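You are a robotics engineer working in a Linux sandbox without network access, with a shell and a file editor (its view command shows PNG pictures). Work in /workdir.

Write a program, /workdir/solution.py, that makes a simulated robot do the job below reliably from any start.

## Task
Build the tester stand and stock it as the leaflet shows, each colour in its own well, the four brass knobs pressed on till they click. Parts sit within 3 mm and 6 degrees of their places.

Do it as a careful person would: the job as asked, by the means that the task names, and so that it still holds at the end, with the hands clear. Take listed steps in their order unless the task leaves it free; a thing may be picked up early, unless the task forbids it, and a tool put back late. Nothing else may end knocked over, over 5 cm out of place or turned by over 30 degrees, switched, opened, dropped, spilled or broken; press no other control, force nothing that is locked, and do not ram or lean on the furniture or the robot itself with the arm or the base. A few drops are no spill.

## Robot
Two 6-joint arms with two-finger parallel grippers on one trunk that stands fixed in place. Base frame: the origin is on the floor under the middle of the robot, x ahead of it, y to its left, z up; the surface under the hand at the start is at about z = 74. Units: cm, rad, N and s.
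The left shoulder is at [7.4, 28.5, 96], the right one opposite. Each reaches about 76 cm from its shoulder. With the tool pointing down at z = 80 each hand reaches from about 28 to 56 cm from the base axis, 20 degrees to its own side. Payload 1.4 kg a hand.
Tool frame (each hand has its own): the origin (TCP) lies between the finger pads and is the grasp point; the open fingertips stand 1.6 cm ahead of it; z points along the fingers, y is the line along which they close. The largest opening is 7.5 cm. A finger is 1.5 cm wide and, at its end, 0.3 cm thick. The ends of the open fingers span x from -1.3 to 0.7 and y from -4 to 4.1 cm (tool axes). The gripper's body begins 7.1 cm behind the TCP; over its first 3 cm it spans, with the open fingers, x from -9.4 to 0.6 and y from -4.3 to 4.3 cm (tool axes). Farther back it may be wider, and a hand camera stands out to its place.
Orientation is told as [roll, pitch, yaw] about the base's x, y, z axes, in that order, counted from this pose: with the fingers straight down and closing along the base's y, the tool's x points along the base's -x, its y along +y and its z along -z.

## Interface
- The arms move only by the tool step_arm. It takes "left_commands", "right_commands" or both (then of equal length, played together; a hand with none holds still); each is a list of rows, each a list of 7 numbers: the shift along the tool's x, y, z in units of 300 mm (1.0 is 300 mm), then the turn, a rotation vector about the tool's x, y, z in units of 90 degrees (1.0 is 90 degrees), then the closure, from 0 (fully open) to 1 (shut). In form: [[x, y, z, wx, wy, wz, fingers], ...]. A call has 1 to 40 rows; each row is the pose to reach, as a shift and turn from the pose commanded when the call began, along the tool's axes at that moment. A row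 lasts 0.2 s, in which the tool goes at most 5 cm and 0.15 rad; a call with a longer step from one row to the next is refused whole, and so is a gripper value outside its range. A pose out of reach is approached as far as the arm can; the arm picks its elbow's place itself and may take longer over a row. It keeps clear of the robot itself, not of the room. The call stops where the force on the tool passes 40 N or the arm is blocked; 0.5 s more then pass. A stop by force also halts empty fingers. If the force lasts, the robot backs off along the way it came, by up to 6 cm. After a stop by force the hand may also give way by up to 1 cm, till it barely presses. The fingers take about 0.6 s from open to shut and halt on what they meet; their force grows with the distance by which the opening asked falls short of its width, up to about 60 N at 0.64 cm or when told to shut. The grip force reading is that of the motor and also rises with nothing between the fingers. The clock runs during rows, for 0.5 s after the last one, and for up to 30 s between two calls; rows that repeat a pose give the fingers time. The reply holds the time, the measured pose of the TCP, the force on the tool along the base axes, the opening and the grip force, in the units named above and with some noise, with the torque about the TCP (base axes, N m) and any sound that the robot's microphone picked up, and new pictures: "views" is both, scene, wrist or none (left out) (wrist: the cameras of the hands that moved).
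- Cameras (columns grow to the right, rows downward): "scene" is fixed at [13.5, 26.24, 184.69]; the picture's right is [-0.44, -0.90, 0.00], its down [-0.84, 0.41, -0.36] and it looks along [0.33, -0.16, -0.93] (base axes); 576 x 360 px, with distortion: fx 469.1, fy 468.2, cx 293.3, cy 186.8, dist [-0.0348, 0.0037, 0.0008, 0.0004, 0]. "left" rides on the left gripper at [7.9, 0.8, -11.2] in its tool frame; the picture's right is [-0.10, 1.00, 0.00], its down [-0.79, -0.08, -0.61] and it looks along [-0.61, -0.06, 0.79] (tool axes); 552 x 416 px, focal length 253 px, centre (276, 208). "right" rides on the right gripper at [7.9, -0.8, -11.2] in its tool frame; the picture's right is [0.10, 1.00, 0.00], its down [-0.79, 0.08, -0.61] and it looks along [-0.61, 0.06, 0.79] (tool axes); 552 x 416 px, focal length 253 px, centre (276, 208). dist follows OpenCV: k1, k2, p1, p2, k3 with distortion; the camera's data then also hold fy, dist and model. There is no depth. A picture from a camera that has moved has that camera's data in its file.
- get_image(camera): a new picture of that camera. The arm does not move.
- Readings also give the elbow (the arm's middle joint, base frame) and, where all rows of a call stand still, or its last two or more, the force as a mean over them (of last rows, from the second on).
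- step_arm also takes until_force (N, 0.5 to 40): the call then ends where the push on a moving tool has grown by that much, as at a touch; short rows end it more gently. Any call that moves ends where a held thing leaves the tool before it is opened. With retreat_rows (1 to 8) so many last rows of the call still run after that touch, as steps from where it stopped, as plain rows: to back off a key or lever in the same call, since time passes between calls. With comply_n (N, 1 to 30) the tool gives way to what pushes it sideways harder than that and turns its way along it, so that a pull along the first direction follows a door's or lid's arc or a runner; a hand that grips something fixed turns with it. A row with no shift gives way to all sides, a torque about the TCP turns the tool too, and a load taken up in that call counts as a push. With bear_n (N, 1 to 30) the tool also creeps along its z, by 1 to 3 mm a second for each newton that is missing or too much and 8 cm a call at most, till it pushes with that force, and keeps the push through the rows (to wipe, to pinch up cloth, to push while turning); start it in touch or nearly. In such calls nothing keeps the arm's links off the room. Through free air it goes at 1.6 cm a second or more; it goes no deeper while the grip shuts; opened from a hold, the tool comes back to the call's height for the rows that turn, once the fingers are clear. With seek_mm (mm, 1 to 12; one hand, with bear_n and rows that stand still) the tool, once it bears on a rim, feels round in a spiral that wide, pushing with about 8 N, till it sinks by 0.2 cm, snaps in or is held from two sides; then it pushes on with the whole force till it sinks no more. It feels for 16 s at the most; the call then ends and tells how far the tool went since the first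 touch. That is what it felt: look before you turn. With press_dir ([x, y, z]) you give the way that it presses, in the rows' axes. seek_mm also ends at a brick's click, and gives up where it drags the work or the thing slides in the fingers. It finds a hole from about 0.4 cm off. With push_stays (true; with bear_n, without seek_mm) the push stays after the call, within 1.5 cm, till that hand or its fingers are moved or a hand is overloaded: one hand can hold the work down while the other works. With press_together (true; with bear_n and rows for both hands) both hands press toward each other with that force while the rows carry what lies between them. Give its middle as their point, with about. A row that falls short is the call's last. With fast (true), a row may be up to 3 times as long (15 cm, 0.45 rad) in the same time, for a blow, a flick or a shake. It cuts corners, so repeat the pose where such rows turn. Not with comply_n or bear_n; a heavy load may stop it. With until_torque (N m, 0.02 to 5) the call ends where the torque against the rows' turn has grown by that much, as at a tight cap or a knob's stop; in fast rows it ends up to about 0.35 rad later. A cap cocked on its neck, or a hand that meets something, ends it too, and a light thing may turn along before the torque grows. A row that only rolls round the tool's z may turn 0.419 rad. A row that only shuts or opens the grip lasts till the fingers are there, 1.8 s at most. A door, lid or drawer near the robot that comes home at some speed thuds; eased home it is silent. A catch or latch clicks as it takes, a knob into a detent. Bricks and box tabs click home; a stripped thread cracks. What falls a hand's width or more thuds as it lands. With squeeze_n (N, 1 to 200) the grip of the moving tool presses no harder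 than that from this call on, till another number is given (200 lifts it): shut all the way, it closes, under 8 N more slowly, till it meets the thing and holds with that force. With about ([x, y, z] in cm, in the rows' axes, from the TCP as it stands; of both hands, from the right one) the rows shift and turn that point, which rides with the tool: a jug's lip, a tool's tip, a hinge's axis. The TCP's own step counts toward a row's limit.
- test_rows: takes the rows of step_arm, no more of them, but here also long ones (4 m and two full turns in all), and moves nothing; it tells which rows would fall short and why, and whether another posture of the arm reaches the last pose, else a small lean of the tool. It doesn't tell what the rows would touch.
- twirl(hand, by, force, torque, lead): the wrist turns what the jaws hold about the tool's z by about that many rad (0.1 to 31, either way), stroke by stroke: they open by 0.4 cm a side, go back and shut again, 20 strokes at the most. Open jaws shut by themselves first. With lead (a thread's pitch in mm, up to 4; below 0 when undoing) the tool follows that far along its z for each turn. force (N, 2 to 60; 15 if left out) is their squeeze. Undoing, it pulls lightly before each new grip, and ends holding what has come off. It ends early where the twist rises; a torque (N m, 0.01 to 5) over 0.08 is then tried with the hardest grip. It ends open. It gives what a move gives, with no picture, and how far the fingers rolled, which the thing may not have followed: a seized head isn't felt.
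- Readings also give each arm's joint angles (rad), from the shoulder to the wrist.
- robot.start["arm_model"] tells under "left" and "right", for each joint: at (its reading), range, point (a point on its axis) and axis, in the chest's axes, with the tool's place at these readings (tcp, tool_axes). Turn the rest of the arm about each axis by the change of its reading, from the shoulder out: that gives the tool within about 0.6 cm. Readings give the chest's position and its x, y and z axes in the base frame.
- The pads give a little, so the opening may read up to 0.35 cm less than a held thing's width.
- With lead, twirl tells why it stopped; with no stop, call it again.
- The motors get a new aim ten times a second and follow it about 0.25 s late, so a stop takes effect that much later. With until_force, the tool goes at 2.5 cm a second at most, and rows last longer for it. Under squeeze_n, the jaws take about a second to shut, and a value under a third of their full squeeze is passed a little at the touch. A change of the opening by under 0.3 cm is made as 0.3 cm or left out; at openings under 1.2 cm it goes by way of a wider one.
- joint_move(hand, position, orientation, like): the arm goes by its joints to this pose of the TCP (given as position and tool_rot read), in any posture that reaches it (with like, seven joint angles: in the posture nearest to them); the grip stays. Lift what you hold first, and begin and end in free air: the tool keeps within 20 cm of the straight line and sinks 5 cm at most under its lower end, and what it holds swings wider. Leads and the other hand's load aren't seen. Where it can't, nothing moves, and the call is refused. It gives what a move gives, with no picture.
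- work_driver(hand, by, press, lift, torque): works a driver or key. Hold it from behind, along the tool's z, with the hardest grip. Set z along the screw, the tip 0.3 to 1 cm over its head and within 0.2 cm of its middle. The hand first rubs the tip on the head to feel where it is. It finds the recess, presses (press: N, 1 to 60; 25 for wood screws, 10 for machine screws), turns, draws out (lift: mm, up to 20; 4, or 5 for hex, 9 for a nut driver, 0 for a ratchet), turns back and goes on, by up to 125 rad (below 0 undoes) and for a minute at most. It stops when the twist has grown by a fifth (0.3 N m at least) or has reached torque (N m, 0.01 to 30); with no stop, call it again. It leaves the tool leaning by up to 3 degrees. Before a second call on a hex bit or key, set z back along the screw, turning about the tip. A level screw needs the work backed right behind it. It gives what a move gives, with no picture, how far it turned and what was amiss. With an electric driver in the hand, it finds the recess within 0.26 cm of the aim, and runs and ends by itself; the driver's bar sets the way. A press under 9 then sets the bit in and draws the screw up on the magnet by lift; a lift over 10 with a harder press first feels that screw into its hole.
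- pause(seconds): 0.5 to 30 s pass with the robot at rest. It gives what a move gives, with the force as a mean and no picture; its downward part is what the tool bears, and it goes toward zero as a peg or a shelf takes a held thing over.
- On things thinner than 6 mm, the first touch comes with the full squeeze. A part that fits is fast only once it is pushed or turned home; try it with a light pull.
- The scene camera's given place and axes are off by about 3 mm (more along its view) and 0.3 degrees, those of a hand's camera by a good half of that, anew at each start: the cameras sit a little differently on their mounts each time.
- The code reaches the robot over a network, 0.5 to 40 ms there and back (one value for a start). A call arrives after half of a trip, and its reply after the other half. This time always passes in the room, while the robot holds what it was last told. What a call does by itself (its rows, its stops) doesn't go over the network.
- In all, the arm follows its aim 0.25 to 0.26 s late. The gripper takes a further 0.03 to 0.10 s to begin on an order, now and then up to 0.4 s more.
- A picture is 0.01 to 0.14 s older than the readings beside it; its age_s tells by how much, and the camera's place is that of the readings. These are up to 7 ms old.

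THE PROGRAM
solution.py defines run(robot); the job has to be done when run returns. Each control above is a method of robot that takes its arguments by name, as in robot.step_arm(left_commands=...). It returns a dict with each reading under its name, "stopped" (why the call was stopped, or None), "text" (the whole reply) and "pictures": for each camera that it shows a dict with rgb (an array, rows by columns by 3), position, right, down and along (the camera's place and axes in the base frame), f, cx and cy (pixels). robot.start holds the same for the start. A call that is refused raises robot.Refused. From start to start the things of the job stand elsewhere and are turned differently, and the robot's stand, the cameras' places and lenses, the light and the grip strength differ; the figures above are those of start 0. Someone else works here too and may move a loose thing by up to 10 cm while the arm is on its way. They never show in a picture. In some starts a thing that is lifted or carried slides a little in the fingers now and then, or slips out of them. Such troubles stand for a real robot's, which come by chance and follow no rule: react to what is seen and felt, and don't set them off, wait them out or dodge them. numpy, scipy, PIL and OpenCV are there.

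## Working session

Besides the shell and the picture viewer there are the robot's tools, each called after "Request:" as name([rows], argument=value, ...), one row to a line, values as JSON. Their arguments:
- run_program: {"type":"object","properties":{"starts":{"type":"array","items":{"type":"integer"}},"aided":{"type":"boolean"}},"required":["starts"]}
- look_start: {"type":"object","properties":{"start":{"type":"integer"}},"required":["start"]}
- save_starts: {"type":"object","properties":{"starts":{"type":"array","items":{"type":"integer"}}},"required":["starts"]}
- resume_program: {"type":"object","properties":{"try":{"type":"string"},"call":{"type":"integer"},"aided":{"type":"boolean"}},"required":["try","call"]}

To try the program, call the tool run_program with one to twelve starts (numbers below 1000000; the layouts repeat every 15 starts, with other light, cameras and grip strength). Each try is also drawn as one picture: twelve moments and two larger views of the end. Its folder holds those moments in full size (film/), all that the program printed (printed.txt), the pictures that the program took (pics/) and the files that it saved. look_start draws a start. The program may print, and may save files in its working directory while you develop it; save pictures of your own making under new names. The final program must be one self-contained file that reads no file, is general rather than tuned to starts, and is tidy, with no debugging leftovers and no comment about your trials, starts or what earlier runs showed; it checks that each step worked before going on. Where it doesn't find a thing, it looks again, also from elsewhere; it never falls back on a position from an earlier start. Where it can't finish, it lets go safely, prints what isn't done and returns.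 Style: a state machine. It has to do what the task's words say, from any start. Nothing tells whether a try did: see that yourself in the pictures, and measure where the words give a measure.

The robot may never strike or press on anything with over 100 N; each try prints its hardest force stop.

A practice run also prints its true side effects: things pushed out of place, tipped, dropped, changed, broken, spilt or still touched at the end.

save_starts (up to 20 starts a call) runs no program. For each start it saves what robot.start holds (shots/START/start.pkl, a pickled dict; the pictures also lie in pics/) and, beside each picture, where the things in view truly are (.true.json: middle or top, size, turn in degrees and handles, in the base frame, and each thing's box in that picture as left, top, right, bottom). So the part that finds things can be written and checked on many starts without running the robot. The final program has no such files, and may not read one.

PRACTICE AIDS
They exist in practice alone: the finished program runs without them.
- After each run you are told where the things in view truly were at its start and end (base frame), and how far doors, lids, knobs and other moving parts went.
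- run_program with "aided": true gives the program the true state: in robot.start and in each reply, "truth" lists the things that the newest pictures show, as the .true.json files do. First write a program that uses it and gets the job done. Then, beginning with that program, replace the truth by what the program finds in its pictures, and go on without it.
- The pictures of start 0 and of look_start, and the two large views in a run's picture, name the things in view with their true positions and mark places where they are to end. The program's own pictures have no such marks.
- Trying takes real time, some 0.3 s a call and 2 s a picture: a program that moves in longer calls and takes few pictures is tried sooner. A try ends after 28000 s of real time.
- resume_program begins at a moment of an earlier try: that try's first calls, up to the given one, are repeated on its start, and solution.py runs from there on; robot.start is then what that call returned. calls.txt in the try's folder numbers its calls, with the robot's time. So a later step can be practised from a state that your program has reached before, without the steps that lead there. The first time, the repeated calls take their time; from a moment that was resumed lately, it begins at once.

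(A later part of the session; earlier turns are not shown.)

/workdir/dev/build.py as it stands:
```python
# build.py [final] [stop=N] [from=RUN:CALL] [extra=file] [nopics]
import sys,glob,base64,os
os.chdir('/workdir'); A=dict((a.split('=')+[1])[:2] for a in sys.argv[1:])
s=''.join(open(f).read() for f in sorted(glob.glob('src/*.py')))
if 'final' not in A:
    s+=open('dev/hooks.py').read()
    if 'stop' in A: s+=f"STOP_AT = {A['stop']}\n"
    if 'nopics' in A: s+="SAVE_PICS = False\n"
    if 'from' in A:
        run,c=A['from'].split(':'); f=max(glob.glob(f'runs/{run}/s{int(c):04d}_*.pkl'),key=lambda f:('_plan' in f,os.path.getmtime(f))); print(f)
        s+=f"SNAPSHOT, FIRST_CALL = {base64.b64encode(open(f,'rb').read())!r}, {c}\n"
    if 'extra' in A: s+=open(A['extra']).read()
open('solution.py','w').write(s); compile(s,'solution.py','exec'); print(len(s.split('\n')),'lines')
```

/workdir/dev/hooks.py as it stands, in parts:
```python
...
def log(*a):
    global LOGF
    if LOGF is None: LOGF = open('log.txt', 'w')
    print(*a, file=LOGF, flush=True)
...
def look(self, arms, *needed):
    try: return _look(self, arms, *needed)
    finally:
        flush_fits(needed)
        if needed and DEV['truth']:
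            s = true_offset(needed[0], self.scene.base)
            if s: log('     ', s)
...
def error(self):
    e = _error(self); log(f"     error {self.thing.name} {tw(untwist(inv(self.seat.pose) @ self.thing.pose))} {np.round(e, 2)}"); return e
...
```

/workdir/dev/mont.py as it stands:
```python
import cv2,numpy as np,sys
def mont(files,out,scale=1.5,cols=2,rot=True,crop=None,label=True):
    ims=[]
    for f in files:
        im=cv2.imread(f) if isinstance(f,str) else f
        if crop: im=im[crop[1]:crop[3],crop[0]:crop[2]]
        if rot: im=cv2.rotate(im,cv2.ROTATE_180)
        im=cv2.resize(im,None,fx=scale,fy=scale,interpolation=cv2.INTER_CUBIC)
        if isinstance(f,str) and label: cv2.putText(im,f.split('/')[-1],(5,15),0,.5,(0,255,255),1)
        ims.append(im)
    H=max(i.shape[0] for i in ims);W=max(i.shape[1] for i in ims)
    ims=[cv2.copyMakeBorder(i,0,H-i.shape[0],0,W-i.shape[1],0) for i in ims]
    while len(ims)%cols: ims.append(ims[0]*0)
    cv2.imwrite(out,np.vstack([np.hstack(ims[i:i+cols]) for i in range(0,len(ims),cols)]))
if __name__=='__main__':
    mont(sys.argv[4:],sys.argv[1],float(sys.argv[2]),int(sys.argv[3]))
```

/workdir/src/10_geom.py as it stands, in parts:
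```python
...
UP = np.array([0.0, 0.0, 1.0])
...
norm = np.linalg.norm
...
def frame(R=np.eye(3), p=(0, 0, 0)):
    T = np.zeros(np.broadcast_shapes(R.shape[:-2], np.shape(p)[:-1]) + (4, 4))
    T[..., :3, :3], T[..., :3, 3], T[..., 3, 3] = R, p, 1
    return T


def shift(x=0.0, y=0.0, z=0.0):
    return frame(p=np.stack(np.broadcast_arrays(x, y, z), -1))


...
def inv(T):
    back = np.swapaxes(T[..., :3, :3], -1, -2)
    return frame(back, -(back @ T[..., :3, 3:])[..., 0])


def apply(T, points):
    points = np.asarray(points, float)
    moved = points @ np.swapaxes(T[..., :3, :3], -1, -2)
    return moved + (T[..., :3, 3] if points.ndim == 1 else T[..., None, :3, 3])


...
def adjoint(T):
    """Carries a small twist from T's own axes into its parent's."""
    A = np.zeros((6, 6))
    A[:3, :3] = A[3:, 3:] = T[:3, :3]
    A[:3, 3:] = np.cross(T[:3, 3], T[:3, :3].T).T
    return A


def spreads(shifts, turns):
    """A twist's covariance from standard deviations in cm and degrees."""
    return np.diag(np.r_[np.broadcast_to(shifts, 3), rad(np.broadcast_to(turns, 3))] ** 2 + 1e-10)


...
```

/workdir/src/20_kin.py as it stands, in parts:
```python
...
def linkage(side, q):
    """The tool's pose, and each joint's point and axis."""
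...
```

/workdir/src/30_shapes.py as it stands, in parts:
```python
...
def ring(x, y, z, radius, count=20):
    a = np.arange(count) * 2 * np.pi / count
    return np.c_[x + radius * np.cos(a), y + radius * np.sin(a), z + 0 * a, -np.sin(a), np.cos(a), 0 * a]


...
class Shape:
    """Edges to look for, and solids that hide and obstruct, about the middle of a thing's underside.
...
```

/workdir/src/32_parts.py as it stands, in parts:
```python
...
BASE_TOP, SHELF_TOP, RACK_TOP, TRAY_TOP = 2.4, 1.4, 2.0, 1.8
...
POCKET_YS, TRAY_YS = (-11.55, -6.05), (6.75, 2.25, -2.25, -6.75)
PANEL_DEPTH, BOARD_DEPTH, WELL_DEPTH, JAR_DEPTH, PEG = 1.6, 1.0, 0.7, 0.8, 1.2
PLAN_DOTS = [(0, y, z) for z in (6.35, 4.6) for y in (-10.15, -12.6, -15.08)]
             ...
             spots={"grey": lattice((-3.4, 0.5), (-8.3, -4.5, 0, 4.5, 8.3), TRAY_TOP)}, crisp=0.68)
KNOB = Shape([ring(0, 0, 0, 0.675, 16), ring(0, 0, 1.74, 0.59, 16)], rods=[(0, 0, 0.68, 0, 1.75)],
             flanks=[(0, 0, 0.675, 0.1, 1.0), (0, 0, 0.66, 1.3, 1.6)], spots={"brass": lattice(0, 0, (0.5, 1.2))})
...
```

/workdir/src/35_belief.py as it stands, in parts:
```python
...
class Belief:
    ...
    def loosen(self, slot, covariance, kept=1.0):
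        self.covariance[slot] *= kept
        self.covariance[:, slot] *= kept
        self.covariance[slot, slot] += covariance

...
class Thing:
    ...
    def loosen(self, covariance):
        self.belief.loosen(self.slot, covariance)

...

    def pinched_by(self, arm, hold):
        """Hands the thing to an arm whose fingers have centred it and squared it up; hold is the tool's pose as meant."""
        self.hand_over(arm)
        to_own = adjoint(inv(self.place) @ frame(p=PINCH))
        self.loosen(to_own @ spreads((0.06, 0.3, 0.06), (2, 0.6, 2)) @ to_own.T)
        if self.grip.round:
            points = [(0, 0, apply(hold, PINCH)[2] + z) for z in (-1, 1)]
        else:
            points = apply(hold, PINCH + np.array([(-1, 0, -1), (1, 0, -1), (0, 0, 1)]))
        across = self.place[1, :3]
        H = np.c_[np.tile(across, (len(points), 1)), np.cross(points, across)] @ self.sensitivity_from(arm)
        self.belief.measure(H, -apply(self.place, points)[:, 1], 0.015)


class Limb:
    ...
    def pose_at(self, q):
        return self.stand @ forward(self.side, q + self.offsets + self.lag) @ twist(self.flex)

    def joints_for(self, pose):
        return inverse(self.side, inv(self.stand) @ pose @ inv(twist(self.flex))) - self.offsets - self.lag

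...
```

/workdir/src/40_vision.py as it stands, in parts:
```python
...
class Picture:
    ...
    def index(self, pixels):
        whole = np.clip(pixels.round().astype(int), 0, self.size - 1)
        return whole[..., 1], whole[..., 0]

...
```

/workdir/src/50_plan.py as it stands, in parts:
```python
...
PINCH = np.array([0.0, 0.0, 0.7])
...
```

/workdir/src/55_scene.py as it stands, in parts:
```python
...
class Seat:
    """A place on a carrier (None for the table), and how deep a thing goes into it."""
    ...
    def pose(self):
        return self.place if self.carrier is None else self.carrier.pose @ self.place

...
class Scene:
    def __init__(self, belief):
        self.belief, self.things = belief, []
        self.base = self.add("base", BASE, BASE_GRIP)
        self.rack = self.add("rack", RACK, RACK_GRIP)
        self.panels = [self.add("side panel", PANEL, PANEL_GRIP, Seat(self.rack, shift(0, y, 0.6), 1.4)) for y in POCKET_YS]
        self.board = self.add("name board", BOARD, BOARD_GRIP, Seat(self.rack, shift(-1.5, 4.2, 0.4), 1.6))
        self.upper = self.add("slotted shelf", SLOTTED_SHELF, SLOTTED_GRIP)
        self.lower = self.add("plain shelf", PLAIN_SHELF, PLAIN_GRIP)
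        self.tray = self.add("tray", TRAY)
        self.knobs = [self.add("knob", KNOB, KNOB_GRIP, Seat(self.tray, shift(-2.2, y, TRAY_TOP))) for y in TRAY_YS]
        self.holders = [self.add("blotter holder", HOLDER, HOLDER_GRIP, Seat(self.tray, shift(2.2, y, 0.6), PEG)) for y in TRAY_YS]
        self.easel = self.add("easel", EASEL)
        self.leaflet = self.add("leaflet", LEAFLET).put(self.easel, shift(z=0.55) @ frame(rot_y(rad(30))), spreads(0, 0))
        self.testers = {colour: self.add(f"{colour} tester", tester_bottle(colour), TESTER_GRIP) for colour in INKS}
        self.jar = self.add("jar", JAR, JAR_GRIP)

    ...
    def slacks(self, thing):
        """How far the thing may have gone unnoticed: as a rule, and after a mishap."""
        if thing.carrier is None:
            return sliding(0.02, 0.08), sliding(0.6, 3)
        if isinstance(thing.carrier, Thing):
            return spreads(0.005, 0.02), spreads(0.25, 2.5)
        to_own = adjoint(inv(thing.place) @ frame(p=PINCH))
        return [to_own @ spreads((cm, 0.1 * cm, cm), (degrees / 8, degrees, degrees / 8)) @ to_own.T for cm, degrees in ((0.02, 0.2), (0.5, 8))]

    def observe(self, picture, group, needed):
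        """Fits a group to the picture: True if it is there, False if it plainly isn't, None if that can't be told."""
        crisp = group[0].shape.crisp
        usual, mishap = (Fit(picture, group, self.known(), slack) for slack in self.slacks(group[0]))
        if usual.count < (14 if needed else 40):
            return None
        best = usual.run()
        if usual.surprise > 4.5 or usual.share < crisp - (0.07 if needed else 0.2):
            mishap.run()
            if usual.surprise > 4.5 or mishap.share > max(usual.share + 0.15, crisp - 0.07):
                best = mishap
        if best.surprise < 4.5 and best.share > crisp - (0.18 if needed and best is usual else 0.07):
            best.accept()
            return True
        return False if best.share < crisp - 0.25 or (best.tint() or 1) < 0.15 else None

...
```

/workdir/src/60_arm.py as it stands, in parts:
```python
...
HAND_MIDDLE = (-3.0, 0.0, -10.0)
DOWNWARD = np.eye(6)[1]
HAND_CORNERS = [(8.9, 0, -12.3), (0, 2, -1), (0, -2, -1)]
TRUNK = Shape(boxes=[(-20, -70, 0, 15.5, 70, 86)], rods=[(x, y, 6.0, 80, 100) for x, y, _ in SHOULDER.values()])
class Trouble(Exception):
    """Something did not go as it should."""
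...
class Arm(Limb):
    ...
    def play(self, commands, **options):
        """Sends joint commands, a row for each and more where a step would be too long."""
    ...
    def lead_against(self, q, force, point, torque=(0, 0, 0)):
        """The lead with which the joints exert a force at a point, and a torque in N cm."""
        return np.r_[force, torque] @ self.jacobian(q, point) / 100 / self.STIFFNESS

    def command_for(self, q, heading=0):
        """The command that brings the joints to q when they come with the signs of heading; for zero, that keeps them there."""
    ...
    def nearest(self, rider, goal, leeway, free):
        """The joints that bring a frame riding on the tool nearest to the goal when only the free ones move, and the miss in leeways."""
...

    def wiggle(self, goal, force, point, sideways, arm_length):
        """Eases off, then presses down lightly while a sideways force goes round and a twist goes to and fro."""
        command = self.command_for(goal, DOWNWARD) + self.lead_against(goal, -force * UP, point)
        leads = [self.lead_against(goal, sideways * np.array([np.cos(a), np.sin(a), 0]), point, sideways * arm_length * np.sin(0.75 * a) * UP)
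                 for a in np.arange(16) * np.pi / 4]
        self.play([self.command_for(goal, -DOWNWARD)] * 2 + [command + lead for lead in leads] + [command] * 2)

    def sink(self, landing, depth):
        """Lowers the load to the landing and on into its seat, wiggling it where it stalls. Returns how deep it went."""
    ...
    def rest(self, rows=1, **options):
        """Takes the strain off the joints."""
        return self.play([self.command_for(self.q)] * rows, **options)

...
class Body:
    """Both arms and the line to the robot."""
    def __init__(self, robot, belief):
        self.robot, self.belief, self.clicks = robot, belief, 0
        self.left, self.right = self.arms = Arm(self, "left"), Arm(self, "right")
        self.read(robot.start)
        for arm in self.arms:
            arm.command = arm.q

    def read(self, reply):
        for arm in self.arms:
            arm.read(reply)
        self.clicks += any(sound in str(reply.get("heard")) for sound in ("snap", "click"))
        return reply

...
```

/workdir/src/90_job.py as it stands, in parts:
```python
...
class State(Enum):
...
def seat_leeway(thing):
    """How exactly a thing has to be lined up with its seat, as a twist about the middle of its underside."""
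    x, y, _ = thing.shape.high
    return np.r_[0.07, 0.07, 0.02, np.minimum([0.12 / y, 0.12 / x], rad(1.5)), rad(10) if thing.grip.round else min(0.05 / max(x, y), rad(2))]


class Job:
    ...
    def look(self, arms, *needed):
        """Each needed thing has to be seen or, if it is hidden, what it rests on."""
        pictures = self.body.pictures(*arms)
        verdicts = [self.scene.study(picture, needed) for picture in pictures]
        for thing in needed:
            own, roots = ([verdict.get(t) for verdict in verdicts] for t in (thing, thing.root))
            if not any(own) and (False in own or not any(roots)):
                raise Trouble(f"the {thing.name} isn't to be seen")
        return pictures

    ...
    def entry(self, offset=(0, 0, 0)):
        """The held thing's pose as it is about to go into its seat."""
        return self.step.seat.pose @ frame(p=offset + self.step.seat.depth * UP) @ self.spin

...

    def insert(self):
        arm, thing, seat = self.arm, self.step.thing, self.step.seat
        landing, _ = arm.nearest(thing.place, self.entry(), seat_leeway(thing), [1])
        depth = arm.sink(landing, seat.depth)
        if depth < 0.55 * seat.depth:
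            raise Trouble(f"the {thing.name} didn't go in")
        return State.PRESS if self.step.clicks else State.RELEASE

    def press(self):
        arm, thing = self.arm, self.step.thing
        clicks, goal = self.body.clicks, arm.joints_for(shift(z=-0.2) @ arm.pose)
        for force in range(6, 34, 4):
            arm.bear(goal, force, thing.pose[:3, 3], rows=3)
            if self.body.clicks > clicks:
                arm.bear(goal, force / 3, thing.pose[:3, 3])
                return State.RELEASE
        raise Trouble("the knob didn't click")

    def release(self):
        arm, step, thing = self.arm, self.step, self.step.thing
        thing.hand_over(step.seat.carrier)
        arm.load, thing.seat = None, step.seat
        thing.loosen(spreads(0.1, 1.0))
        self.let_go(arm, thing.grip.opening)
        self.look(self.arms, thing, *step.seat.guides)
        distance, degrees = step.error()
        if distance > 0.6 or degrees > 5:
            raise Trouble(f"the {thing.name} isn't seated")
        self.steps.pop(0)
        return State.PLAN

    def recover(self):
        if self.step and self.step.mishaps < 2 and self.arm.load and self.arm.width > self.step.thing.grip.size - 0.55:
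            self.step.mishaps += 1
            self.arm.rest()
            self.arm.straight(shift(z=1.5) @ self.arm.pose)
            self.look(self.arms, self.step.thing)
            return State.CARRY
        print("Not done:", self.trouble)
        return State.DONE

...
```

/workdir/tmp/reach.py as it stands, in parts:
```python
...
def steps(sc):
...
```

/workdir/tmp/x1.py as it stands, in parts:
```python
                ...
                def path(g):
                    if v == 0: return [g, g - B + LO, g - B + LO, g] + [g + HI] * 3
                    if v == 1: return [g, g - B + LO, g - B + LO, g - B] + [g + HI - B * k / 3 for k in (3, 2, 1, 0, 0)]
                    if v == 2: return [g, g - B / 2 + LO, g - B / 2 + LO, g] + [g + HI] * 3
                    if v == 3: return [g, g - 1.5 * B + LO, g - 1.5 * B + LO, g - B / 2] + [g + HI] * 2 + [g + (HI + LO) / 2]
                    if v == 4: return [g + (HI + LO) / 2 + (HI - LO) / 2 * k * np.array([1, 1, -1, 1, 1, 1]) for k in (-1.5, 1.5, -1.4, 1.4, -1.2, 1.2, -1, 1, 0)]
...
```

```bash
cd /workdir; sed -n '/INSERT/,$p' runs/025_start2/log.txt | cut -c1-200 | sed 's/ dq\[[^]]*\]//'
```

```text
== c177 t375 INSERT knob (16)
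  c178 376.8 r sink.follow n2 p[49.8  14.02 87.74] w1.28 F[-3.6, -4.0, 1.5] 
  c179 377.7 r sink.bear n2 p[49.77 13.99 87.38] w1.28 F[1.8, 2.5, 3.1] 
  c180 378.8 r sink.bear n2 p[49.82 14.06 87.14] w1.28 F[-2.7, -2.5, 5.3] 
  c181 379.7 r sink.bear n2 p[49.83 14.07 87.1 ] w1.28 F[-1.7, -2.8, 5.6] 
     sunk 0.86 of 0.8000000000000003
way [ 0.  0. -1.]
F 5 lead [  0  65  39  78 -10  12] [69.  -2.2 17.7  0.2 10.5  0.4]
  c182 380.7 r press n2 p[49.74 14.09 86.99] w1.28 F[-1.8, -1.8, 7.6] 
F 6 lead [ 0 71 44 90 -8 10] [76.8 -3.8 18.4  0.5 11.8  0.3]
  c183 381.8 r press n2 p[49.76 14.07 86.93] w1.28 F[-4.5, -5.1, 8.4] 
F 7 lead [  0  77  49 104  -9  10] [85.5 -4.  18.9  0.6 13.2  0.2]
  c184 382.8 r press n2 p[49.72 14.11 86.9 ] w1.28 F[0.0, 0.6, 9.8] 
F 8 lead [ -1  84  55 119  -8  11] [94.5 -5.2 19.2  0.8 14.8  0.3]
  c185 383.7 r press n2 p[49.68 14.11 86.83] w1.28 F[0.1, -0.3, 11.3] 
F 9 lead [ -1  91  59 132 -10   9] [102.7  -6.   19.4   0.8  16.2   0.2]
  c186 384.7 r press n2 p[49.65 14.01 86.61] w1.28 F[-3.1, -3.1, 11.9]  heard: snap
F 10 lead [  0 100  56 153  -8  11] [110.1  -6.2  19.2   1.   17.6   0.2]
  c187 385.6 r press n2 p[49.66 14.02 86.58] w1.28 F[2.5, 1.6, 13.7] 
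F 11 lead [ -1 107  60 169 -10  10] [119.   -7.2  18.8   1.1  19.2   0.2]
  c188 387.1 r press n2 p[49.77 14.15 87.  ] w1.28 F[-0.8, -1.1, 2.3] stopped in row 2 (right hand): the arm was blocked; the commanded pose is now the measured one
the right arm stopped in row 2 (right hand): the arm was blocked; the commanded pose is now the measured one
== c188 t387 RELEASE knob (16)
  c189 387.9 r let_go.rest n1 p[49.76 14.18 87.03] w1.28 F[-2.4, -3.0, 0.0] 
  c190 389.0 r let_go.rest n3 p[49.79 14.18 87.04] w2.98 F[2.6, 2.4, 0.6] 
  c191 391.0 r straight.follow n7 p[48.51 12.81 90.73] w2.98 F[6.6, 7.4, -1.1] 
   pic c192 l: knob 0.83/36/1.6 [-0.4 -0.9  2.   0.5 -0.5  0. ]; side pa 0.88/56/0.9 [ 0.5 -0.2 -0.1  0.  -0.1 -0.1]
   pic c192 r: knob 0.96/46/0.8 [ 0.2 -0.5  0.3  0.1 -0.2 -0. ]; side pa 0.83/29/1.1 [-0.2  0.3  0.3 -0.   0.1 -0.1]
     error knob [ 0.1  0.1  0.   0.4 -0.2  7.3] [0.02 0.41]
== c192 t392 PLAN knob (15)
     right cost 0.1 pinch [0.  0.  1.3] pitch 20 cpu 0.3 
== c192 t392 PICK knob (15)
  c193 394.1 r sync n0 p[48.52 12.67 90.53] w2.98 F[-2.8, -2.0, -1.1] 
  c194 401.2 r travel.follow n30 p[ 57.31 -25.93  82.4 ] w2.98 F[-0.6, 0.6, 3.1] 
   pic c195 r: knob 0.96/46/0.2 [-0.1  0.1  0.  -0.  -0.  -0. ]
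  c196 404.2 r straight.follow n7 p[ 57.67 -25.72  77.88] w2.98 F[-4.7, 0.6, 1.7] 
  c197 app 012345 left[ -7   3 -12   5  -1  -5] [ 2.4 -3.2  1.5] drift[ 0  0 -3  1  1  1]
  c198 app 0345 left[-1  1  2  1  4 -2] [-1.2 -1.2 -1.1] drift[ 0  0 -3  1  2  0]
   pic c199 r: knob 0.89/46/0.7 [ 0.1  0.1  0.2 -0.   0.  -0. ]
     miss 1.2 [ 0.5 -0.4 -1.7  0.3  0.5 -0.2] h-0.15
  c200 411.1 r shut.rest n6 p[ 57.98 -25.99  77.6 ] w1.28 F[3.3, 0.3, 0.2] 
  c201 412.6 r straight.follow n5 p[ 57.67 -26.01  78.57] w1.28 F[-0.7, 1.3, -3.6] 
== c202 t413 RECOVER knob (15) TROUBLE the knob isn't to be seen
  c203 414.6 r recover.rest n1 p[ 57.69 -26.05  78.59] w1.28 F[3.5, -0.4, 0.8] 
  c204 416.2 r straight.follow n5 p[ 57.42 -26.07  79.7 ] w1.28 F[-0.6, 0.2, -3.4] 
== c205 t417 RECOVER knob (15) TROUBLE the knob isn't to be seen
  c206 418.5 r recover.rest n1 p[ 57.44 -26.1   79.67] w1.28 F[-1.4, -1.0, -1.0] 
  c207 420.1 r straight.follow n5 p[ 57.17 -26.12  80.82] w1.28 F[0.3, -0.8, -4.7] 
== c208 t421 RECOVER knob (15) TROUBLE the knob isn't to be seen
== end c208 t421
```

```bash
cd /workdir; cat > dev/crop.py <<'E'
# crop.py RUN cx cy half scale cols calls : crops (overlay pixels, unrotated 1104x832) of overlays
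import sys,glob
sys.path.insert(0,'/workdir/dev')
from mont import mont
run=sys.argv[1]; cx,cy,h=map(int,sys.argv[2:5]); F=[]
for a in sys.argv[7:]:
    n=a.rstrip('lrb'); F+=sorted(glob.glob(f'/workdir/runs/{run}/o{int(n):04d}{a[len(n):]}*.jpg'))
mont(F,'/workdir/tmp/m.png',float(sys.argv[5]),int(sys.argv[6]),crop=(cx-h,cy-h,cx+h,cy+h))
E
python3 dev/crop.py 025_start2 552 360 130 1.4 3 171r 177r 177l 199r 202r 192r
```

```text
(no output)
```

View /workdir/tmp/m.png

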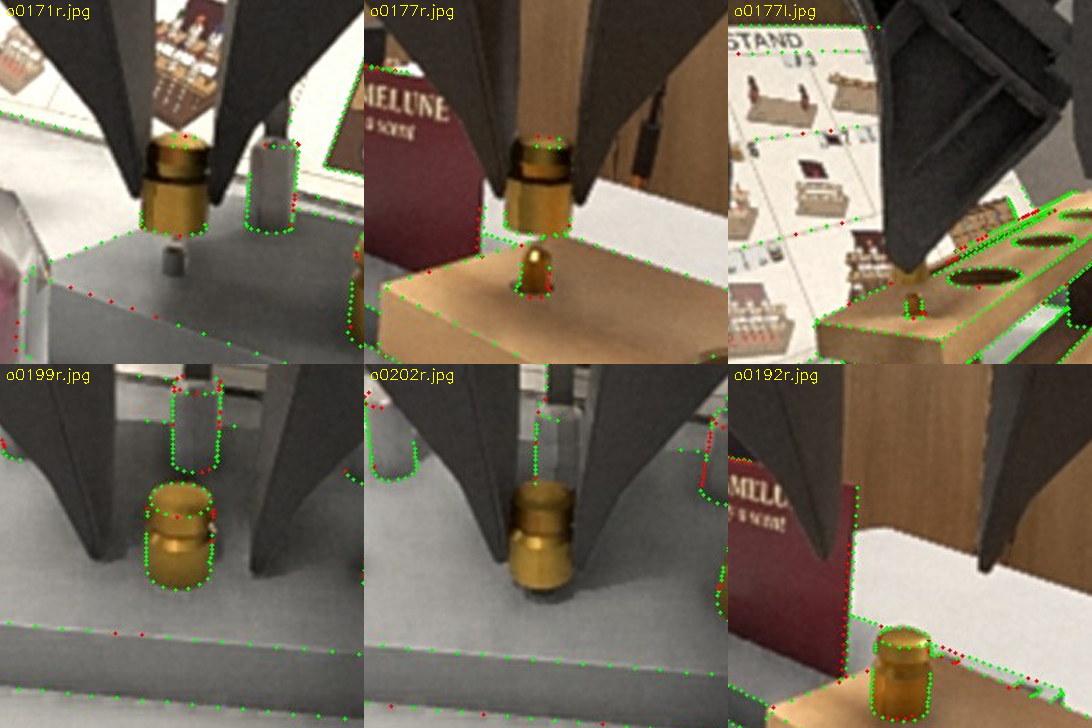

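```bash
cd /workdir; cat > dev/sub.py <<'E'
import glob
def sub(f,a,b):
    f=glob.glob(f'/workdir/src/{f}*')[0] if len(f)==2 else f
    s=open(f).read(); assert s.count(a)==1,(f,a,s.count(a)); open(f,'w').write(s.replace(a,b))
def between(f,a,z,b):
    f=glob.glob(f'/workdir/src/{f}*')[0] if len(f)==2 else f
    s=open(f).read(); assert s.count(a)==1,(f,a,s.count(a)); i=s.index(a); k=s.index(z,i+1); open(f,'w').write(s[:i]+b+s[k:])
E
python3 - <<'E'
import sys; sys.path.insert(0,'dev')
from sub import *
sub('32','KNOB = Shape([ring(0, 0, 0, 0.675, 16), ring(0, 0, 1.74, 0.59, 16)]','KNOB = Shape([ring(0, 0, 0, 0.675, 28), ring(0, 0, 1.74, 0.59, 20)]')
sub('55','Seat(self.tray, shift(-2.2, y, TRAY_TOP)))','Seat(self.tray, shift(-2.2, y, TRAY_TOP), 0.6))')
sub('55','if usual.count < (14 if needed else 40):','if usual.count < (12 if needed else 40):')
between('55','''        to_own = adjoint(inv(thing.place) @ frame(p=PINCH))''','''
    def observe''','''        return thing.slip(0.02, 0.2), thing.slip(0.5, 8)
''')
sub('35','''    def pinched_by(self''','''    def slip(self, cm, degrees):
        """The spread of a held thing that slides between the pads."""
        to_own = adjoint(inv(self.place) @ frame(p=PINCH))
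        return to_own @ spreads((cm, 0.1 * cm, cm), (degrees / 8, degrees, degrees / 8)) @ to_own.T

    def pinched_by(self''')
sub('60','''    def wiggle(self''','''    def push(self, goal, force, point):
        """Presses down hard. Where that takes too long a lead, the push leans toward the line from the wrist, where the arm is stiffer."""
        stiff = point - apply(self.stand, linkage(self.side, goal + self.offsets)[1][3])
        for share in np.linspace(0, 1, 11):
            lead = self.lead_against(goal, -force * (UP + share * stiff * (1, 1, 0) / stiff[2]), point)
            command = self.command_for(goal, lead) + lead
            if norm((self.pose_at(command) - self.pose)[:3, 3]) < LONGEST_LEAD:
                break
        self.play([command] * 2)

    def wiggle(self''')
sub('60','DOWNWARD = np.eye(6)[1]\n','DOWNWARD, LONGEST_LEAD = np.eye(6)[1], 11.2\n')
sub('90','''            if not any(own) and (False in own or not any(roots)):''','''            if not any(own) and (False in own or not any(roots) and thing.carrier not in self.arms):''')
between('90','''    def insert(self):''','''    def release(self):''','''    def insert(self):
        arm, step, thing = self.arm, self.step, self.step.thing
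        self.body.clicked = False
        landing, _ = arm.nearest(thing.place, self.entry(), seat_leeway(thing), [1])
        arm.sink(landing, step.seat.depth)
        arm.rest()
        thing.loosen(thing.slip(0.08, 1.5))
        self.look(self.arms, thing, *step.seat.guides)
        if step.error()[0] > 0.15 + 0.35 * step.seat.depth + 0.2 * step.clicks:
            raise Trouble(f"the {thing.name} didn't go in")
        return State.PRESS if step.clicks else State.RELEASE

    def press(self):
        arm, point = self.arm, self.step.thing.pose[:3, 3]
        goal = arm.joints_for(shift(z=-0.3) @ arm.pose)
        for force in range(6, 28, 2):
            arm.push(goal, force, point)
            if self.body.clicked:
                arm.push(goal, 3, point)
                return State.RELEASE
        raise Trouble("the knob didn't click")

''')
sub('60','self.clicks += any(','self.clicked |= any(')
sub('60','self.robot, self.belief, self.clicks = robot, belief, 0','self.robot, self.belief, self.clicked = robot, belief, False')
sub('90','''        if self.step and self.step.mishaps < 2''','''        if self.step and self.step.clicks and self.body.clicked and self.arm.load:
            return State.RELEASE
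        if self.step and self.step.mishaps < 2''')
sub('90','''        self.steps.pop(0)
''','''        self.steps.pop(0)
        self.body.clicked = False
''')
E
cat > tmp/x8.py <<'E'
Body.clicked = False
def PREPARE(job):
    for k in job.scene.knobs:
        if k.seat and k.seat.carrier is job.scene.tray: k.seat.depth = 0.6
E
python3 dev/build.py from=022_start2:160 stop=11 extra=tmp/x8.py
```

```text
runs/022_start2/s0160_plan.pkl
1994 lines
```

Request:
resume_program(try="022_start2", call=160, aided=true)

```text
start 2: the program ran to its end; ended at 653 s after 167 calls; force stops 0; side effects: none; picture: runs/026_start2/film.png
truly, at the start (base frame, cm): tester stand base middle [46.2, 0.9, 75.2], turned -83.0 degrees; stepped side panel middle [63.9, 29.4, 80.2], turned -79.0 degrees; stepped side panel middle [65.0, 24.0, 80.2], turned -79.0 degrees; plain shelf middle [28.4, 34.0, 74.7], turned -118.0 degrees; slotted shelf middle [49.0, 36.6, 74.7], turned -90.0 degrees; name board middle [60.5, 39.2, 80.6], turned -79.0 degrees; pink tester middle [48.1, -25.4, 78.1], turned 112.0 degrees; purple tester middle [33.4, -20.3, 78.1], turned -86.0 degrees; red tester middle [51.2, -36.9, 78.1], turned -168.0 degrees; green tester middle [29.4, -32.5, 78.1], turned -13.0 degrees; orange tester middle [48.1, -19.2, 78.1], turned 75.0 degrees; blue tester middle [41.6, -22.1, 78.1], turned -40.0 degrees; blotter holder middle [61.4, -21.6, 78.8], turned -87.0 degrees; blotter holder middle [61.6, -26.1, 78.8], turned -87.0 degrees; blotter holder middle [61.9, -30.6, 78.8], turned -87.0 degrees; blotter holder middle [62.2, -35.1, 78.8], turned -87.0 degrees
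truly, at the end (base frame, cm): tester stand base middle [46.2, 0.9, 75.2], turned -83.0 degrees; stepped side panel middle [47.7, 13.7, 80.4], turned -83.0 degrees; stepped side panel middle [50.7, -11.1, 80.4], turned -83.0 degrees; plain shelf middle [46.4, 1.0, 80.1], turned -83.0 degrees; slotted shelf middle [51.8, 1.6, 84.5], turned -83.0 degrees; name board middle [54.0, 1.8, 90.3], turned -83.0 degrees; pink tester middle [48.1, -25.4, 78.1], turned 112.0 degrees; purple tester middle [33.4, -20.3, 78.1], turned -86.0 degrees; red tester middle [51.2, -36.9, 78.1], turned -168.0 degrees; green tester middle [29.4, -32.5, 78.1], turned -13.0 degrees; orange tester middle [48.1, -19.2, 78.1], turned 75.0 degrees; blue tester middle [41.6, -22.1, 78.1], turned -40.0 degrees; blotter holder middle [61.3, -21.6, 78.8], turned -86.0 degrees; blotter holder middle [61.6, -26.1, 78.8], turned -86.0 degrees; blotter holder middle [61.8, -30.6, 78.8], turned -86.0 degrees; blotter holder middle [62.1, -35.1, 78.8], turned -86.0 degrees
stopped for development
```

```bash
cd /workdir; cat > dev/L.sh <<'E'
#!/bin/bash
# L.sh RUN [from-call] : brief log (states, misses, sinks, errors, sounds, stops, failed fits)
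awk -v c=${2:-0} '/^== c/{n=substr($2,2)+0} n>=c' /workdir/runs/$1/log.txt | grep -E "^==|cost|sunk|error|heard|stopped|shove left|Error|File|true .*zzz" | grep -vE "^== c[0-9]+ t[0-9]+ (PICK|CARRY|RELEASE|INSERT|PRESS)" | sed 's/ dq\[[^]]*\]//' | cut -c1-170
E
chmod +x dev/L.sh; dev/L.sh 026_start2; sed -n '/PLAN name/,$p' runs/026_start2/log.txt | cut -c1-200 | sed 's/ dq\[[^]]*\]//' | tail -52
```

```text
== c160 t334 PLAN knob (16)
     right cost 0.7 pinch [0.  0.  1.3] pitch 45 cpu 0.3 
== c175 t374 ALIGN knob (16)
     sunk 0.85 of 0.8000000000000003
     error knob [0.9 0.8 1.3 0.1 0.3 7.8] [0.18 0.31]
  c188 390.2 r push n2 p[49.68 13.78 86.62] w1.28 F[-1.4, -0.8, 13.4]  heard: snap
     error knob [ 0.2 -0.  -0.1  0.4  0.3  7.8] [0.02 0.46]
== c193 t396 PLAN knob (15)
     right cost 0.1 pinch [0.  0.  1.3] pitch 20 cpu 0.3 
== c205 t426 ALIGN knob (15)
     sunk 0.69 of 0.8000000000000003
     error knob [ 1.   0.7  0.6 -0.3  0.9  7.4] [0.14 0.89]
  c214 436.3 r push n3 p[ 53.23 -10.57  86.97] w1.28 F[-0.1, -0.7, 10.0]  heard: snap
     error knob [ 0.8  0.5 -0.9 -0.1  1.   7.3] [0.13 0.98]
== c219 t442 PLAN knob (14)
     right cost 0.3 pinch [0.  0.  1.3] pitch 35 cpu 0.3 
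== c232 t482 ALIGN knob (14)
     sunk 0.76 of 0.8000000000000003
     error knob [-0.   0.1  1.4  0.1  0.6 36.9] [0.14 0.62]
  c242 494.6 r push n2 p[44.61 13.15 82.51] w1.31 F[-2.9, -3.6, 10.5]  heard: snap
     error knob [-0.1  0.2 -0.1 -0.1  1.  36.8] [0.02 0.99]
== c247 t501 PLAN knob (13)
     right cost 0.0 pinch [0.  0.  1.3] pitch 20 cpu 0.5 
== c260 t536 ALIGN knob (13)
     sunk 0.78 of 0.8000000000000003
     error knob [ 0.  -0.   1.4 -0.1  0.4 11.3] [0.14 0.4 ]
  c270 547.8 r push n2 p[ 48.14 -11.27  82.55] w1.28 F[-2.5, -0.3, 11.2]  heard: snap
     error knob [ 0.2 -0.1 -0.3  0.1  0.9 11.4] [0.04 0.93]
== c275 t554 PLAN name board (12)
     left cost 5.9 pinch [-2.  -8.8  2.1] pitch 25 cpu 0.7 shove rack [-19.6   4.   -0.    0.   -0.   24. ]
== c275 t554 SHOVE name board (12)
     shove left [ 0.9 -0.7 -0.   0.   0.  -0.4]
== c297 t592 PLAN name board (12)
     left cost 1.7 pinch [0. 0. 9.] pitch 45 cpu 0.1 
== c310 t630 ALIGN name board (12)
     sunk 1.21 of 1.0
     error name board [ 0.3 -0.2 -1.3  0.3  0.1 -0.1] [0.13 0.29]
     error name board [ 2.8 -0.4 -1.3  0.3  1.4  0.4] [0.31 1.45]
== c327 t654 PLAN green tester (11)
== end c327 t654
  c300 605.9 l straight.follow n7 p[56.54 39.01 84.63] w2.59 F[-1.5, 0.6, 2.3] 
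  c301 app 012345 left[-4  8  0  4  3 -2] [-1.3 -3.3 -3.9] drift[ 2 -4 -5  5  5  1]
  c302 app 123 left[ 0  1  1 -6 -1 -1] [ 0.9  0.2 -0.4] drift[ 2 -3 -4  3  5  1]
   pic c303 l: name bo 0.93/80/0.8 [ 0.  -0.2 -0.2  0.2 -0.2 -0. ]
      true [15.17 35.72  6.6 ] z[74.4, 86.9] yaw28 est [15.26 35.53  6.63] yaw28.2
     miss 1.0 [ 0.2  1.2 -0.3 -0.2  0.   0.2] h-0.01
  c304 612.7 l shut.rest n6 p[56.61 38.73 83.9 ] w0.32 F[1.8, 0.6, -0.5] 
  c305 615.1 l straight.follow n9 p[56.54 38.72 86.73] w0.32 F[1.0, 0.1, -3.2] 
   pic c306 l: name bo 1.00/53/0.6 [ 0.2  0.6 -0.1  0.1 -0.2  0.1]
      true [15.05 35.63  9.5 ] z[77.2, 89.7] yaw28 est [15.07 35.53  9.43] yaw28.3
== c306 t616 CARRY name board (12)
  c307 621.8 l travel.follow n24 p[53.81  4.3  98.48] w0.32 F[-8.5, 2.8, -3.8] 
  c308 626.6 r travel.follow n20 p[41.49  2.36 91.77] w7.49 F[-2.3, -5.1, 0.4] 
   pic c309 l: name bo 0.98/53/0.4 [ 0.1  0.3 -0.1  0.1 -0.1 -0. ]; slotted 0.96/135/0.5 [ 0.2  0.4 -0.  -0.  -0.3 -0. ]
   pic c309 r: !name bo 0.10/60/0.6 [-0.   0.9 -0.   0.2  0.  -0. ]; name bo 1.00/78/1.4 [ 0.1  0.7 -6.  -0.8  0.5  0.6]; slotted 0.86/334/0.3 [ 0.2  0.3 -0.1  0.   0.  -0.1]
      true [ 7.49  1.9  20.7 ] z[88.3, 101.1] yaw0 est [ 7.57  1.87 20.74] yaw0.4
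  c310 630.1 l straight.follow n5 p[53.93  2.43 96.04] w0.32 F[-1.7, 1.0, 1.2] 
== c310 t630 ALIGN name board (12)
  c311 app 0345 left[-6 -3  2 -5 -4 -7] [-1.  -2.7  0.8] drift[ 2 -3 -4  2  5  0]
   pic c312 l: name bo 0.96/53/0.6 [-0.3 -0.1  0.  -0.   0.1 -0.5]; slotted 0.88/148/0.8 [ 0.5  0.2  0.4  0.  -0.1 -0.1]
   pic c312 r: name bo 0.76/59/1.0 [ 0.4 -0.5 -0.2 -0.4 -0.  -0. ]; slotted 0.82/330/0.4 [ 0.1  0.3 -0.1 -0.   0.2 -0.1]
      true [ 7.57  0.08 18.  ] z[85.7, 98.3] yaw-1 est [ 7.62  0.06 18.04] yaw-0.8
     miss 2.2 [ 0.9 -0.1 -0.   0.2 -0.4  0.6] h0.59
  c313 app 0345 left[-3  4 -8  7 -1 -4] [-0.8 -1.1  0.1] drift[ 1 -3 -4  4  4 -1]
  c314 app 045 left[-2 -4  7 -5  0 -2] [-0.6 -0.8  0. ] drift[ 1 -3 -4  4  4 -2]
  c315 app 045 left[ 0 -2  8 -6  0 -1] [ 0.2  0.2 -1. ] drift[ 1 -3 -4  4  4 -2]
   pic c316 l: name bo 0.87/53/0.7 [ 0.3 -0.  -0.1  0.  -0.2 -0. ]; slotted 0.83/151/0.6 [ 0.4  0.1  0.2 -0.  -0.  -0.1]
   pic c316 r: name bo 0.79/58/0.5 [ 0.3  0.3  0.1  0.1 -0.  -0. ]; slotted 0.82/330/0.2 [ 0.1  0.2 -0.   0.  -0.  -0. ]
      true [ 7.65 -0.03 18.  ] z[85.8, 98.3] yaw0 est [ 7.71  0.02 18.1 ] yaw-0.3
     miss 0.3 [ 0.  -0.1 -0.  -0.2 -0.3  0. ] h0.65
== c316 t640 INSERT name board (12)
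  c317 642.2 l sink.follow n2 p[54.23  2.39 95.6 ] w0.32 F[-4.3, 1.3, 0.7] 
  c318 643.4 l sink.bear n2 p[54.21  2.36 94.56] w0.32 F[-2.9, 0.0, 2.4] 
  c319 644.3 l sink.bear n2 p[54.18  2.36 94.16] w0.32 F[10.1, -1.8, 3.7] 
  c320 645.3 l sink.bear n2 p[54.2   2.33 94.08] w0.32 F[7.5, -2.0, 5.7] 
  c321 646.2 l sink.bear n2 p[54.22  2.36 94.09] w0.32 F[6.6, -1.7, 6.0] 
     sunk 1.21 of 1.0
  c322 647.0 l insert.rest n1 p[54.21  2.39 94.15] w0.32 F[-1.6, -0.2, -0.4] 
   pic c323 l: name bo 1.00/31/0.3 [-0.1 -0.2  0.   0.1  0.   0.1]; slotted 0.90/158/0.3 [-0.1 -0.1  0.   0.1 -0.2  0. ]
   pic c323 r: name bo 0.98/46/0.9 [ 0.3  0.7 -0.7  0.5 -0.  -0. ]; slotted 0.92/265/0.2 [ 0.2 -0.1  0.  -0.  -0.2 -0. ]
      true [ 7.65 -0.03 16.4 ] z[84.1, 96.6] yaw0 est [ 7.67  0.   16.33] yaw-0.3
     error name board [ 0.3 -0.2 -1.3  0.3  0.1 -0.1] [0.13 0.29]
== c323 t648 RELEASE name board (12)
  c324 649.4 l let_go.rest n1 p[54.26  2.37 94.3 ] w0.32 F[9.7, -3.4, 4.2] 
  c325 650.8 l let_go.rest n3 p[54.23  2.33 94.3 ] w2.62 F[-0.7, 0.3, -0.9] 
  c326 652.7 l straight.follow n7 p[53.92  4.11 98.51] w2.62 F[-9.3, 1.7, -2.3] 
   pic c327 l: name bo 0.91/109/2.9 [ 3.6 -0.4  0.1 -0.3  0.9  0.4]; slotted 0.72/143/0.8 [-0.3  0.3 -0.2 -0.1 -0.1  0. ]
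   pic c327 r: name bo 0.94/65/0.6 [-0.5 -0.1 -0.2  0.2  0.1  0. ]; slotted 0.85/265/0.4 [ 0.2  0.   0.1 -0.  -0.1  0. ]
      true [ 7.85 -0.06 16.3 ] z[84.1, 96.6] yaw0 est [ 8.06 -0.02 16.32] yaw0.2
     error name board [ 2.8 -0.4 -1.3  0.3  1.4  0.4] [0.31 1.45]
== c327 t654 PLAN green tester (11)
== end c327 t654
```

```bash
cd /workdir; sed -i 's/PEG = 1.6, 1.0, 0.7, 0.8, 1.2/PEG = 1.6, 1.1, 0.7, 0.8, 1.2/' src/32_parts.py
python3 dev/build.py from=026_start2:327
```

```text
runs/026_start2/s0327_plan.pkl
1989 lines
```

Request:
resume_program(try="026_start2", call=327, aided=true)

```text
start 2: the program ran to its end; ended at 1296 s after 321 calls; force stops 0; side effects: none; picture: runs/027_start2/film.png
truly, at the start (base frame, cm): tester stand base middle [46.2, 0.9, 75.2], turned -83.0 degrees; stepped side panel middle [63.9, 29.4, 80.2], turned -79.0 degrees; stepped side panel middle [65.0, 24.0, 80.2], turned -79.0 degrees; plain shelf middle [28.4, 34.0, 74.7], turned -118.0 degrees; slotted shelf middle [49.0, 36.6, 74.7], turned -90.0 degrees; name board middle [60.5, 39.2, 80.6], turned -79.0 degrees; pink tester middle [48.1, -25.4, 78.1], turned 112.0 degrees; purple tester middle [33.4, -20.3, 78.1], turned -86.0 degrees; red tester middle [51.2, -36.9, 78.1], turned -168.0 degrees; green tester middle [29.4, -32.5, 78.1], turned -13.0 degrees; orange tester middle [48.1, -19.2, 78.1], turned 75.0 degrees; blue tester middle [41.6, -22.1, 78.1], turned -40.0 degrees; blotter holder middle [61.4, -21.6, 78.8], turned -87.0 degrees; blotter holder middle [61.6, -26.1, 78.8], turned -87.0 degrees; blotter holder middle [61.9, -30.6, 78.8], turned -87.0 degrees; blotter holder middle [62.2, -35.1, 78.8], turned -87.0 degrees
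truly, at the end (base frame, cm): tester stand base middle [46.2, 0.9, 75.2], turned -83.0 degrees; stepped side panel middle [47.8, 13.7, 80.4], turned -83.0 degrees; stepped side panel middle [50.7, -11.2, 80.4], turned -83.0 degrees; plain shelf middle [46.4, 0.9, 80.1], turned -83.0 degrees; slotted shelf middle [51.9, 1.5, 84.5], turned -83.0 degrees; name board middle [54.3, 1.9, 90.9], turned -83.0 degrees; pink tester middle [45.5, 7.8, 84.0], turned 147.0 degrees; purple tester middle [46.3, 0.8, 84.0], turned -97.0 degrees; red tester middle [47.1, -6.1, 84.0], turned -154.0 degrees; green tester middle [50.4, 8.4, 88.4], turned 27.0 degrees; orange tester middle [51.2, 1.4, 88.4], turned 85.0 degrees; blue tester middle [52.0, -5.5, 88.4], turned -33.0 degrees; blotter holder middle [39.4, 2.1, 79.4], turned -83.0 degrees; blotter holder middle [39.9, -1.9, 79.4], turned -80.0 degrees; blotter holder middle [40.3, -5.9, 79.4], turned -83.0 degrees; blotter holder middle [40.8, -9.8, 79.4], turned -83.0 degrees
```

```bash
cd /workdir; dev/L.sh 027_start2 | grep -v ALIGN
```

```text
== c327 t654 PLAN green tester (11)
     left cost 0.9 pinch [0.  0.  7.3] pitch 50 cpu 0.1 
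     sunk 0.07 of 0.7
     error green tester [ 0.3 -0.4  6.7  0.4  1.  38.1] [0.67 1.04]
== c350 t718 RECOVER green tester (11) TROUBLE the green tester didn't go in
     sunk 0.98 of 0.7
     error green tester [ 0.1  0.2 -1.9 -0.1 -0.1 37.5] [0.19 0.1 ]
     error green tester [-0.1  0.1 -2.  -0.   0.3 37.5] [0.2  0.27]
== c374 t756 PLAN orange tester (10)
     right cost 0.3 pinch [0.  0.  7.3] pitch 35 cpu 0.4 
     sunk 0.99 of 0.7
     error orange tester [-0.4  0.6 -1.9  0.3  0.2  3.1] [0.2  0.34]
     error orange tester [-0.2  0.4 -1.9  0.2 -0.1  0.3] [0.2 0.2]
== c403 t812 PLAN blue tester (9)
     right cost 0.1 pinch [ 0.  -0.   7.3] pitch 30 cpu 0.4 
     sunk 1.04 of 0.7
     error blue tester [-0.4  0.2 -1.6 -0.4  0.8 -5.9] [0.17 0.86]
     error blue tester [-0.5  0.3 -1.6 -0.7  0.2 -6.9] [0.17 0.72]
== c427 t855 PLAN pink tester (8)
     right cost 0.1 pinch [0.  0.  7.3] pitch 30 cpu 0.5 
     sunk 0.80 of 0.7
     error pink tester [-0.5 -1.4 -1.6 -0.5  1.  30.3] [0.22 1.1 ]
     error pink tester [-0.6 -1.5 -1.8 -0.3  0.8 30.2] [0.24 0.83]
== c458 t916 PLAN purple tester (7)
     right cost 0.1 pinch [0.  0.  7.3] pitch 20 cpu 0.5 
     sunk 1.04 of 0.7
     error purple tester [ -1.   -0.9  -1.9  -0.3   0.6 -17.7] [0.24 0.64]
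     error purple tester [ -1.1  -0.9  -1.7  -0.5   0.4 -18.8] [0.22 0.63]
== c484 t962 PLAN red tester (6)
     right cost 0.0 pinch [-0.   0.   7.3] pitch 15 cpu 0.4 
     sunk 0.89 of 0.7
     error red tester [-0.9 -0.2 -2.  -0.1  0.3 -3.7] [0.22 0.33]
     error red tester [-0.7 -0.3 -2.  -0.2  0.5 -3.8] [0.21 0.53]
== c511 t1013 PLAN blotter holder (5)
     right cost 0.1 pinch [0.  0.  2.6] pitch 25 cpu 0.1 
     sunk 1.29 of 1.2
     error blotter holder [-0.  -0.3 -0.   0.   0.6  0.1] [0.03 0.64]
     error blotter holder [-1.  -1.2 -0.3 -0.8  0.9  0.2] [0.15 1.18]
== c538 t1072 PLAN blotter holder (4)
     right cost 0.1 pinch [0.  0.  2.6] pitch 25 cpu 0.1 
     sunk 1.26 of 1.2
     error blotter holder [-0.7 -0.4  0.3 -0.2  0.5  0.1] [0.09 0.6 ]
     error blotter holder [-0.4  0.1 -0.2 -0.3  0.6  0.2] [0.04 0.69]
== c562 t1120 PLAN blotter holder (3)
     right cost 0.2 pinch [0.  0.  2.6] pitch 25 cpu 0.1 
     sunk 1.33 of 1.2
     error blotter holder [-0.  -0.5 -0.2 -0.2  0.3  0.4] [0.05 0.55]
     error blotter holder [ 0.  -0.6 -0.4 -0.3 -0.1  0.4] [0.07 0.5 ]
== c590 t1173 PLAN blotter holder (2)
     right cost 0.1 pinch [0.  0.  2.6] pitch 25 cpu 0.1 
     sunk 1.29 of 1.2
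     error blotter holder [ 0.1 -0.7 -0.2 -0.3  0.4 -0.1] [0.07 0.46]
     error blotter holder [ 0.2 -0.4 -0.2 -0.  -0.2 -0.1] [0.05 0.2 ]
== c619 t1229 PLAN jar (1)
     right cost 0.1 pinch [0.  0.  3.4] pitch 20 cpu 0.3 
     sunk 0.96 of 0.8
     error jar [-0.5 -0.2  0.2 -0.1  0.6 69.7] [0.06 0.54]
     error jar [-0.7  0.   0.4 -0.2  0.3 71.1] [0.08 0.28]
== c646 t1285 PLAN  (0)
== c646 t1285 FINISH  (0)
== end c648 t1296
```

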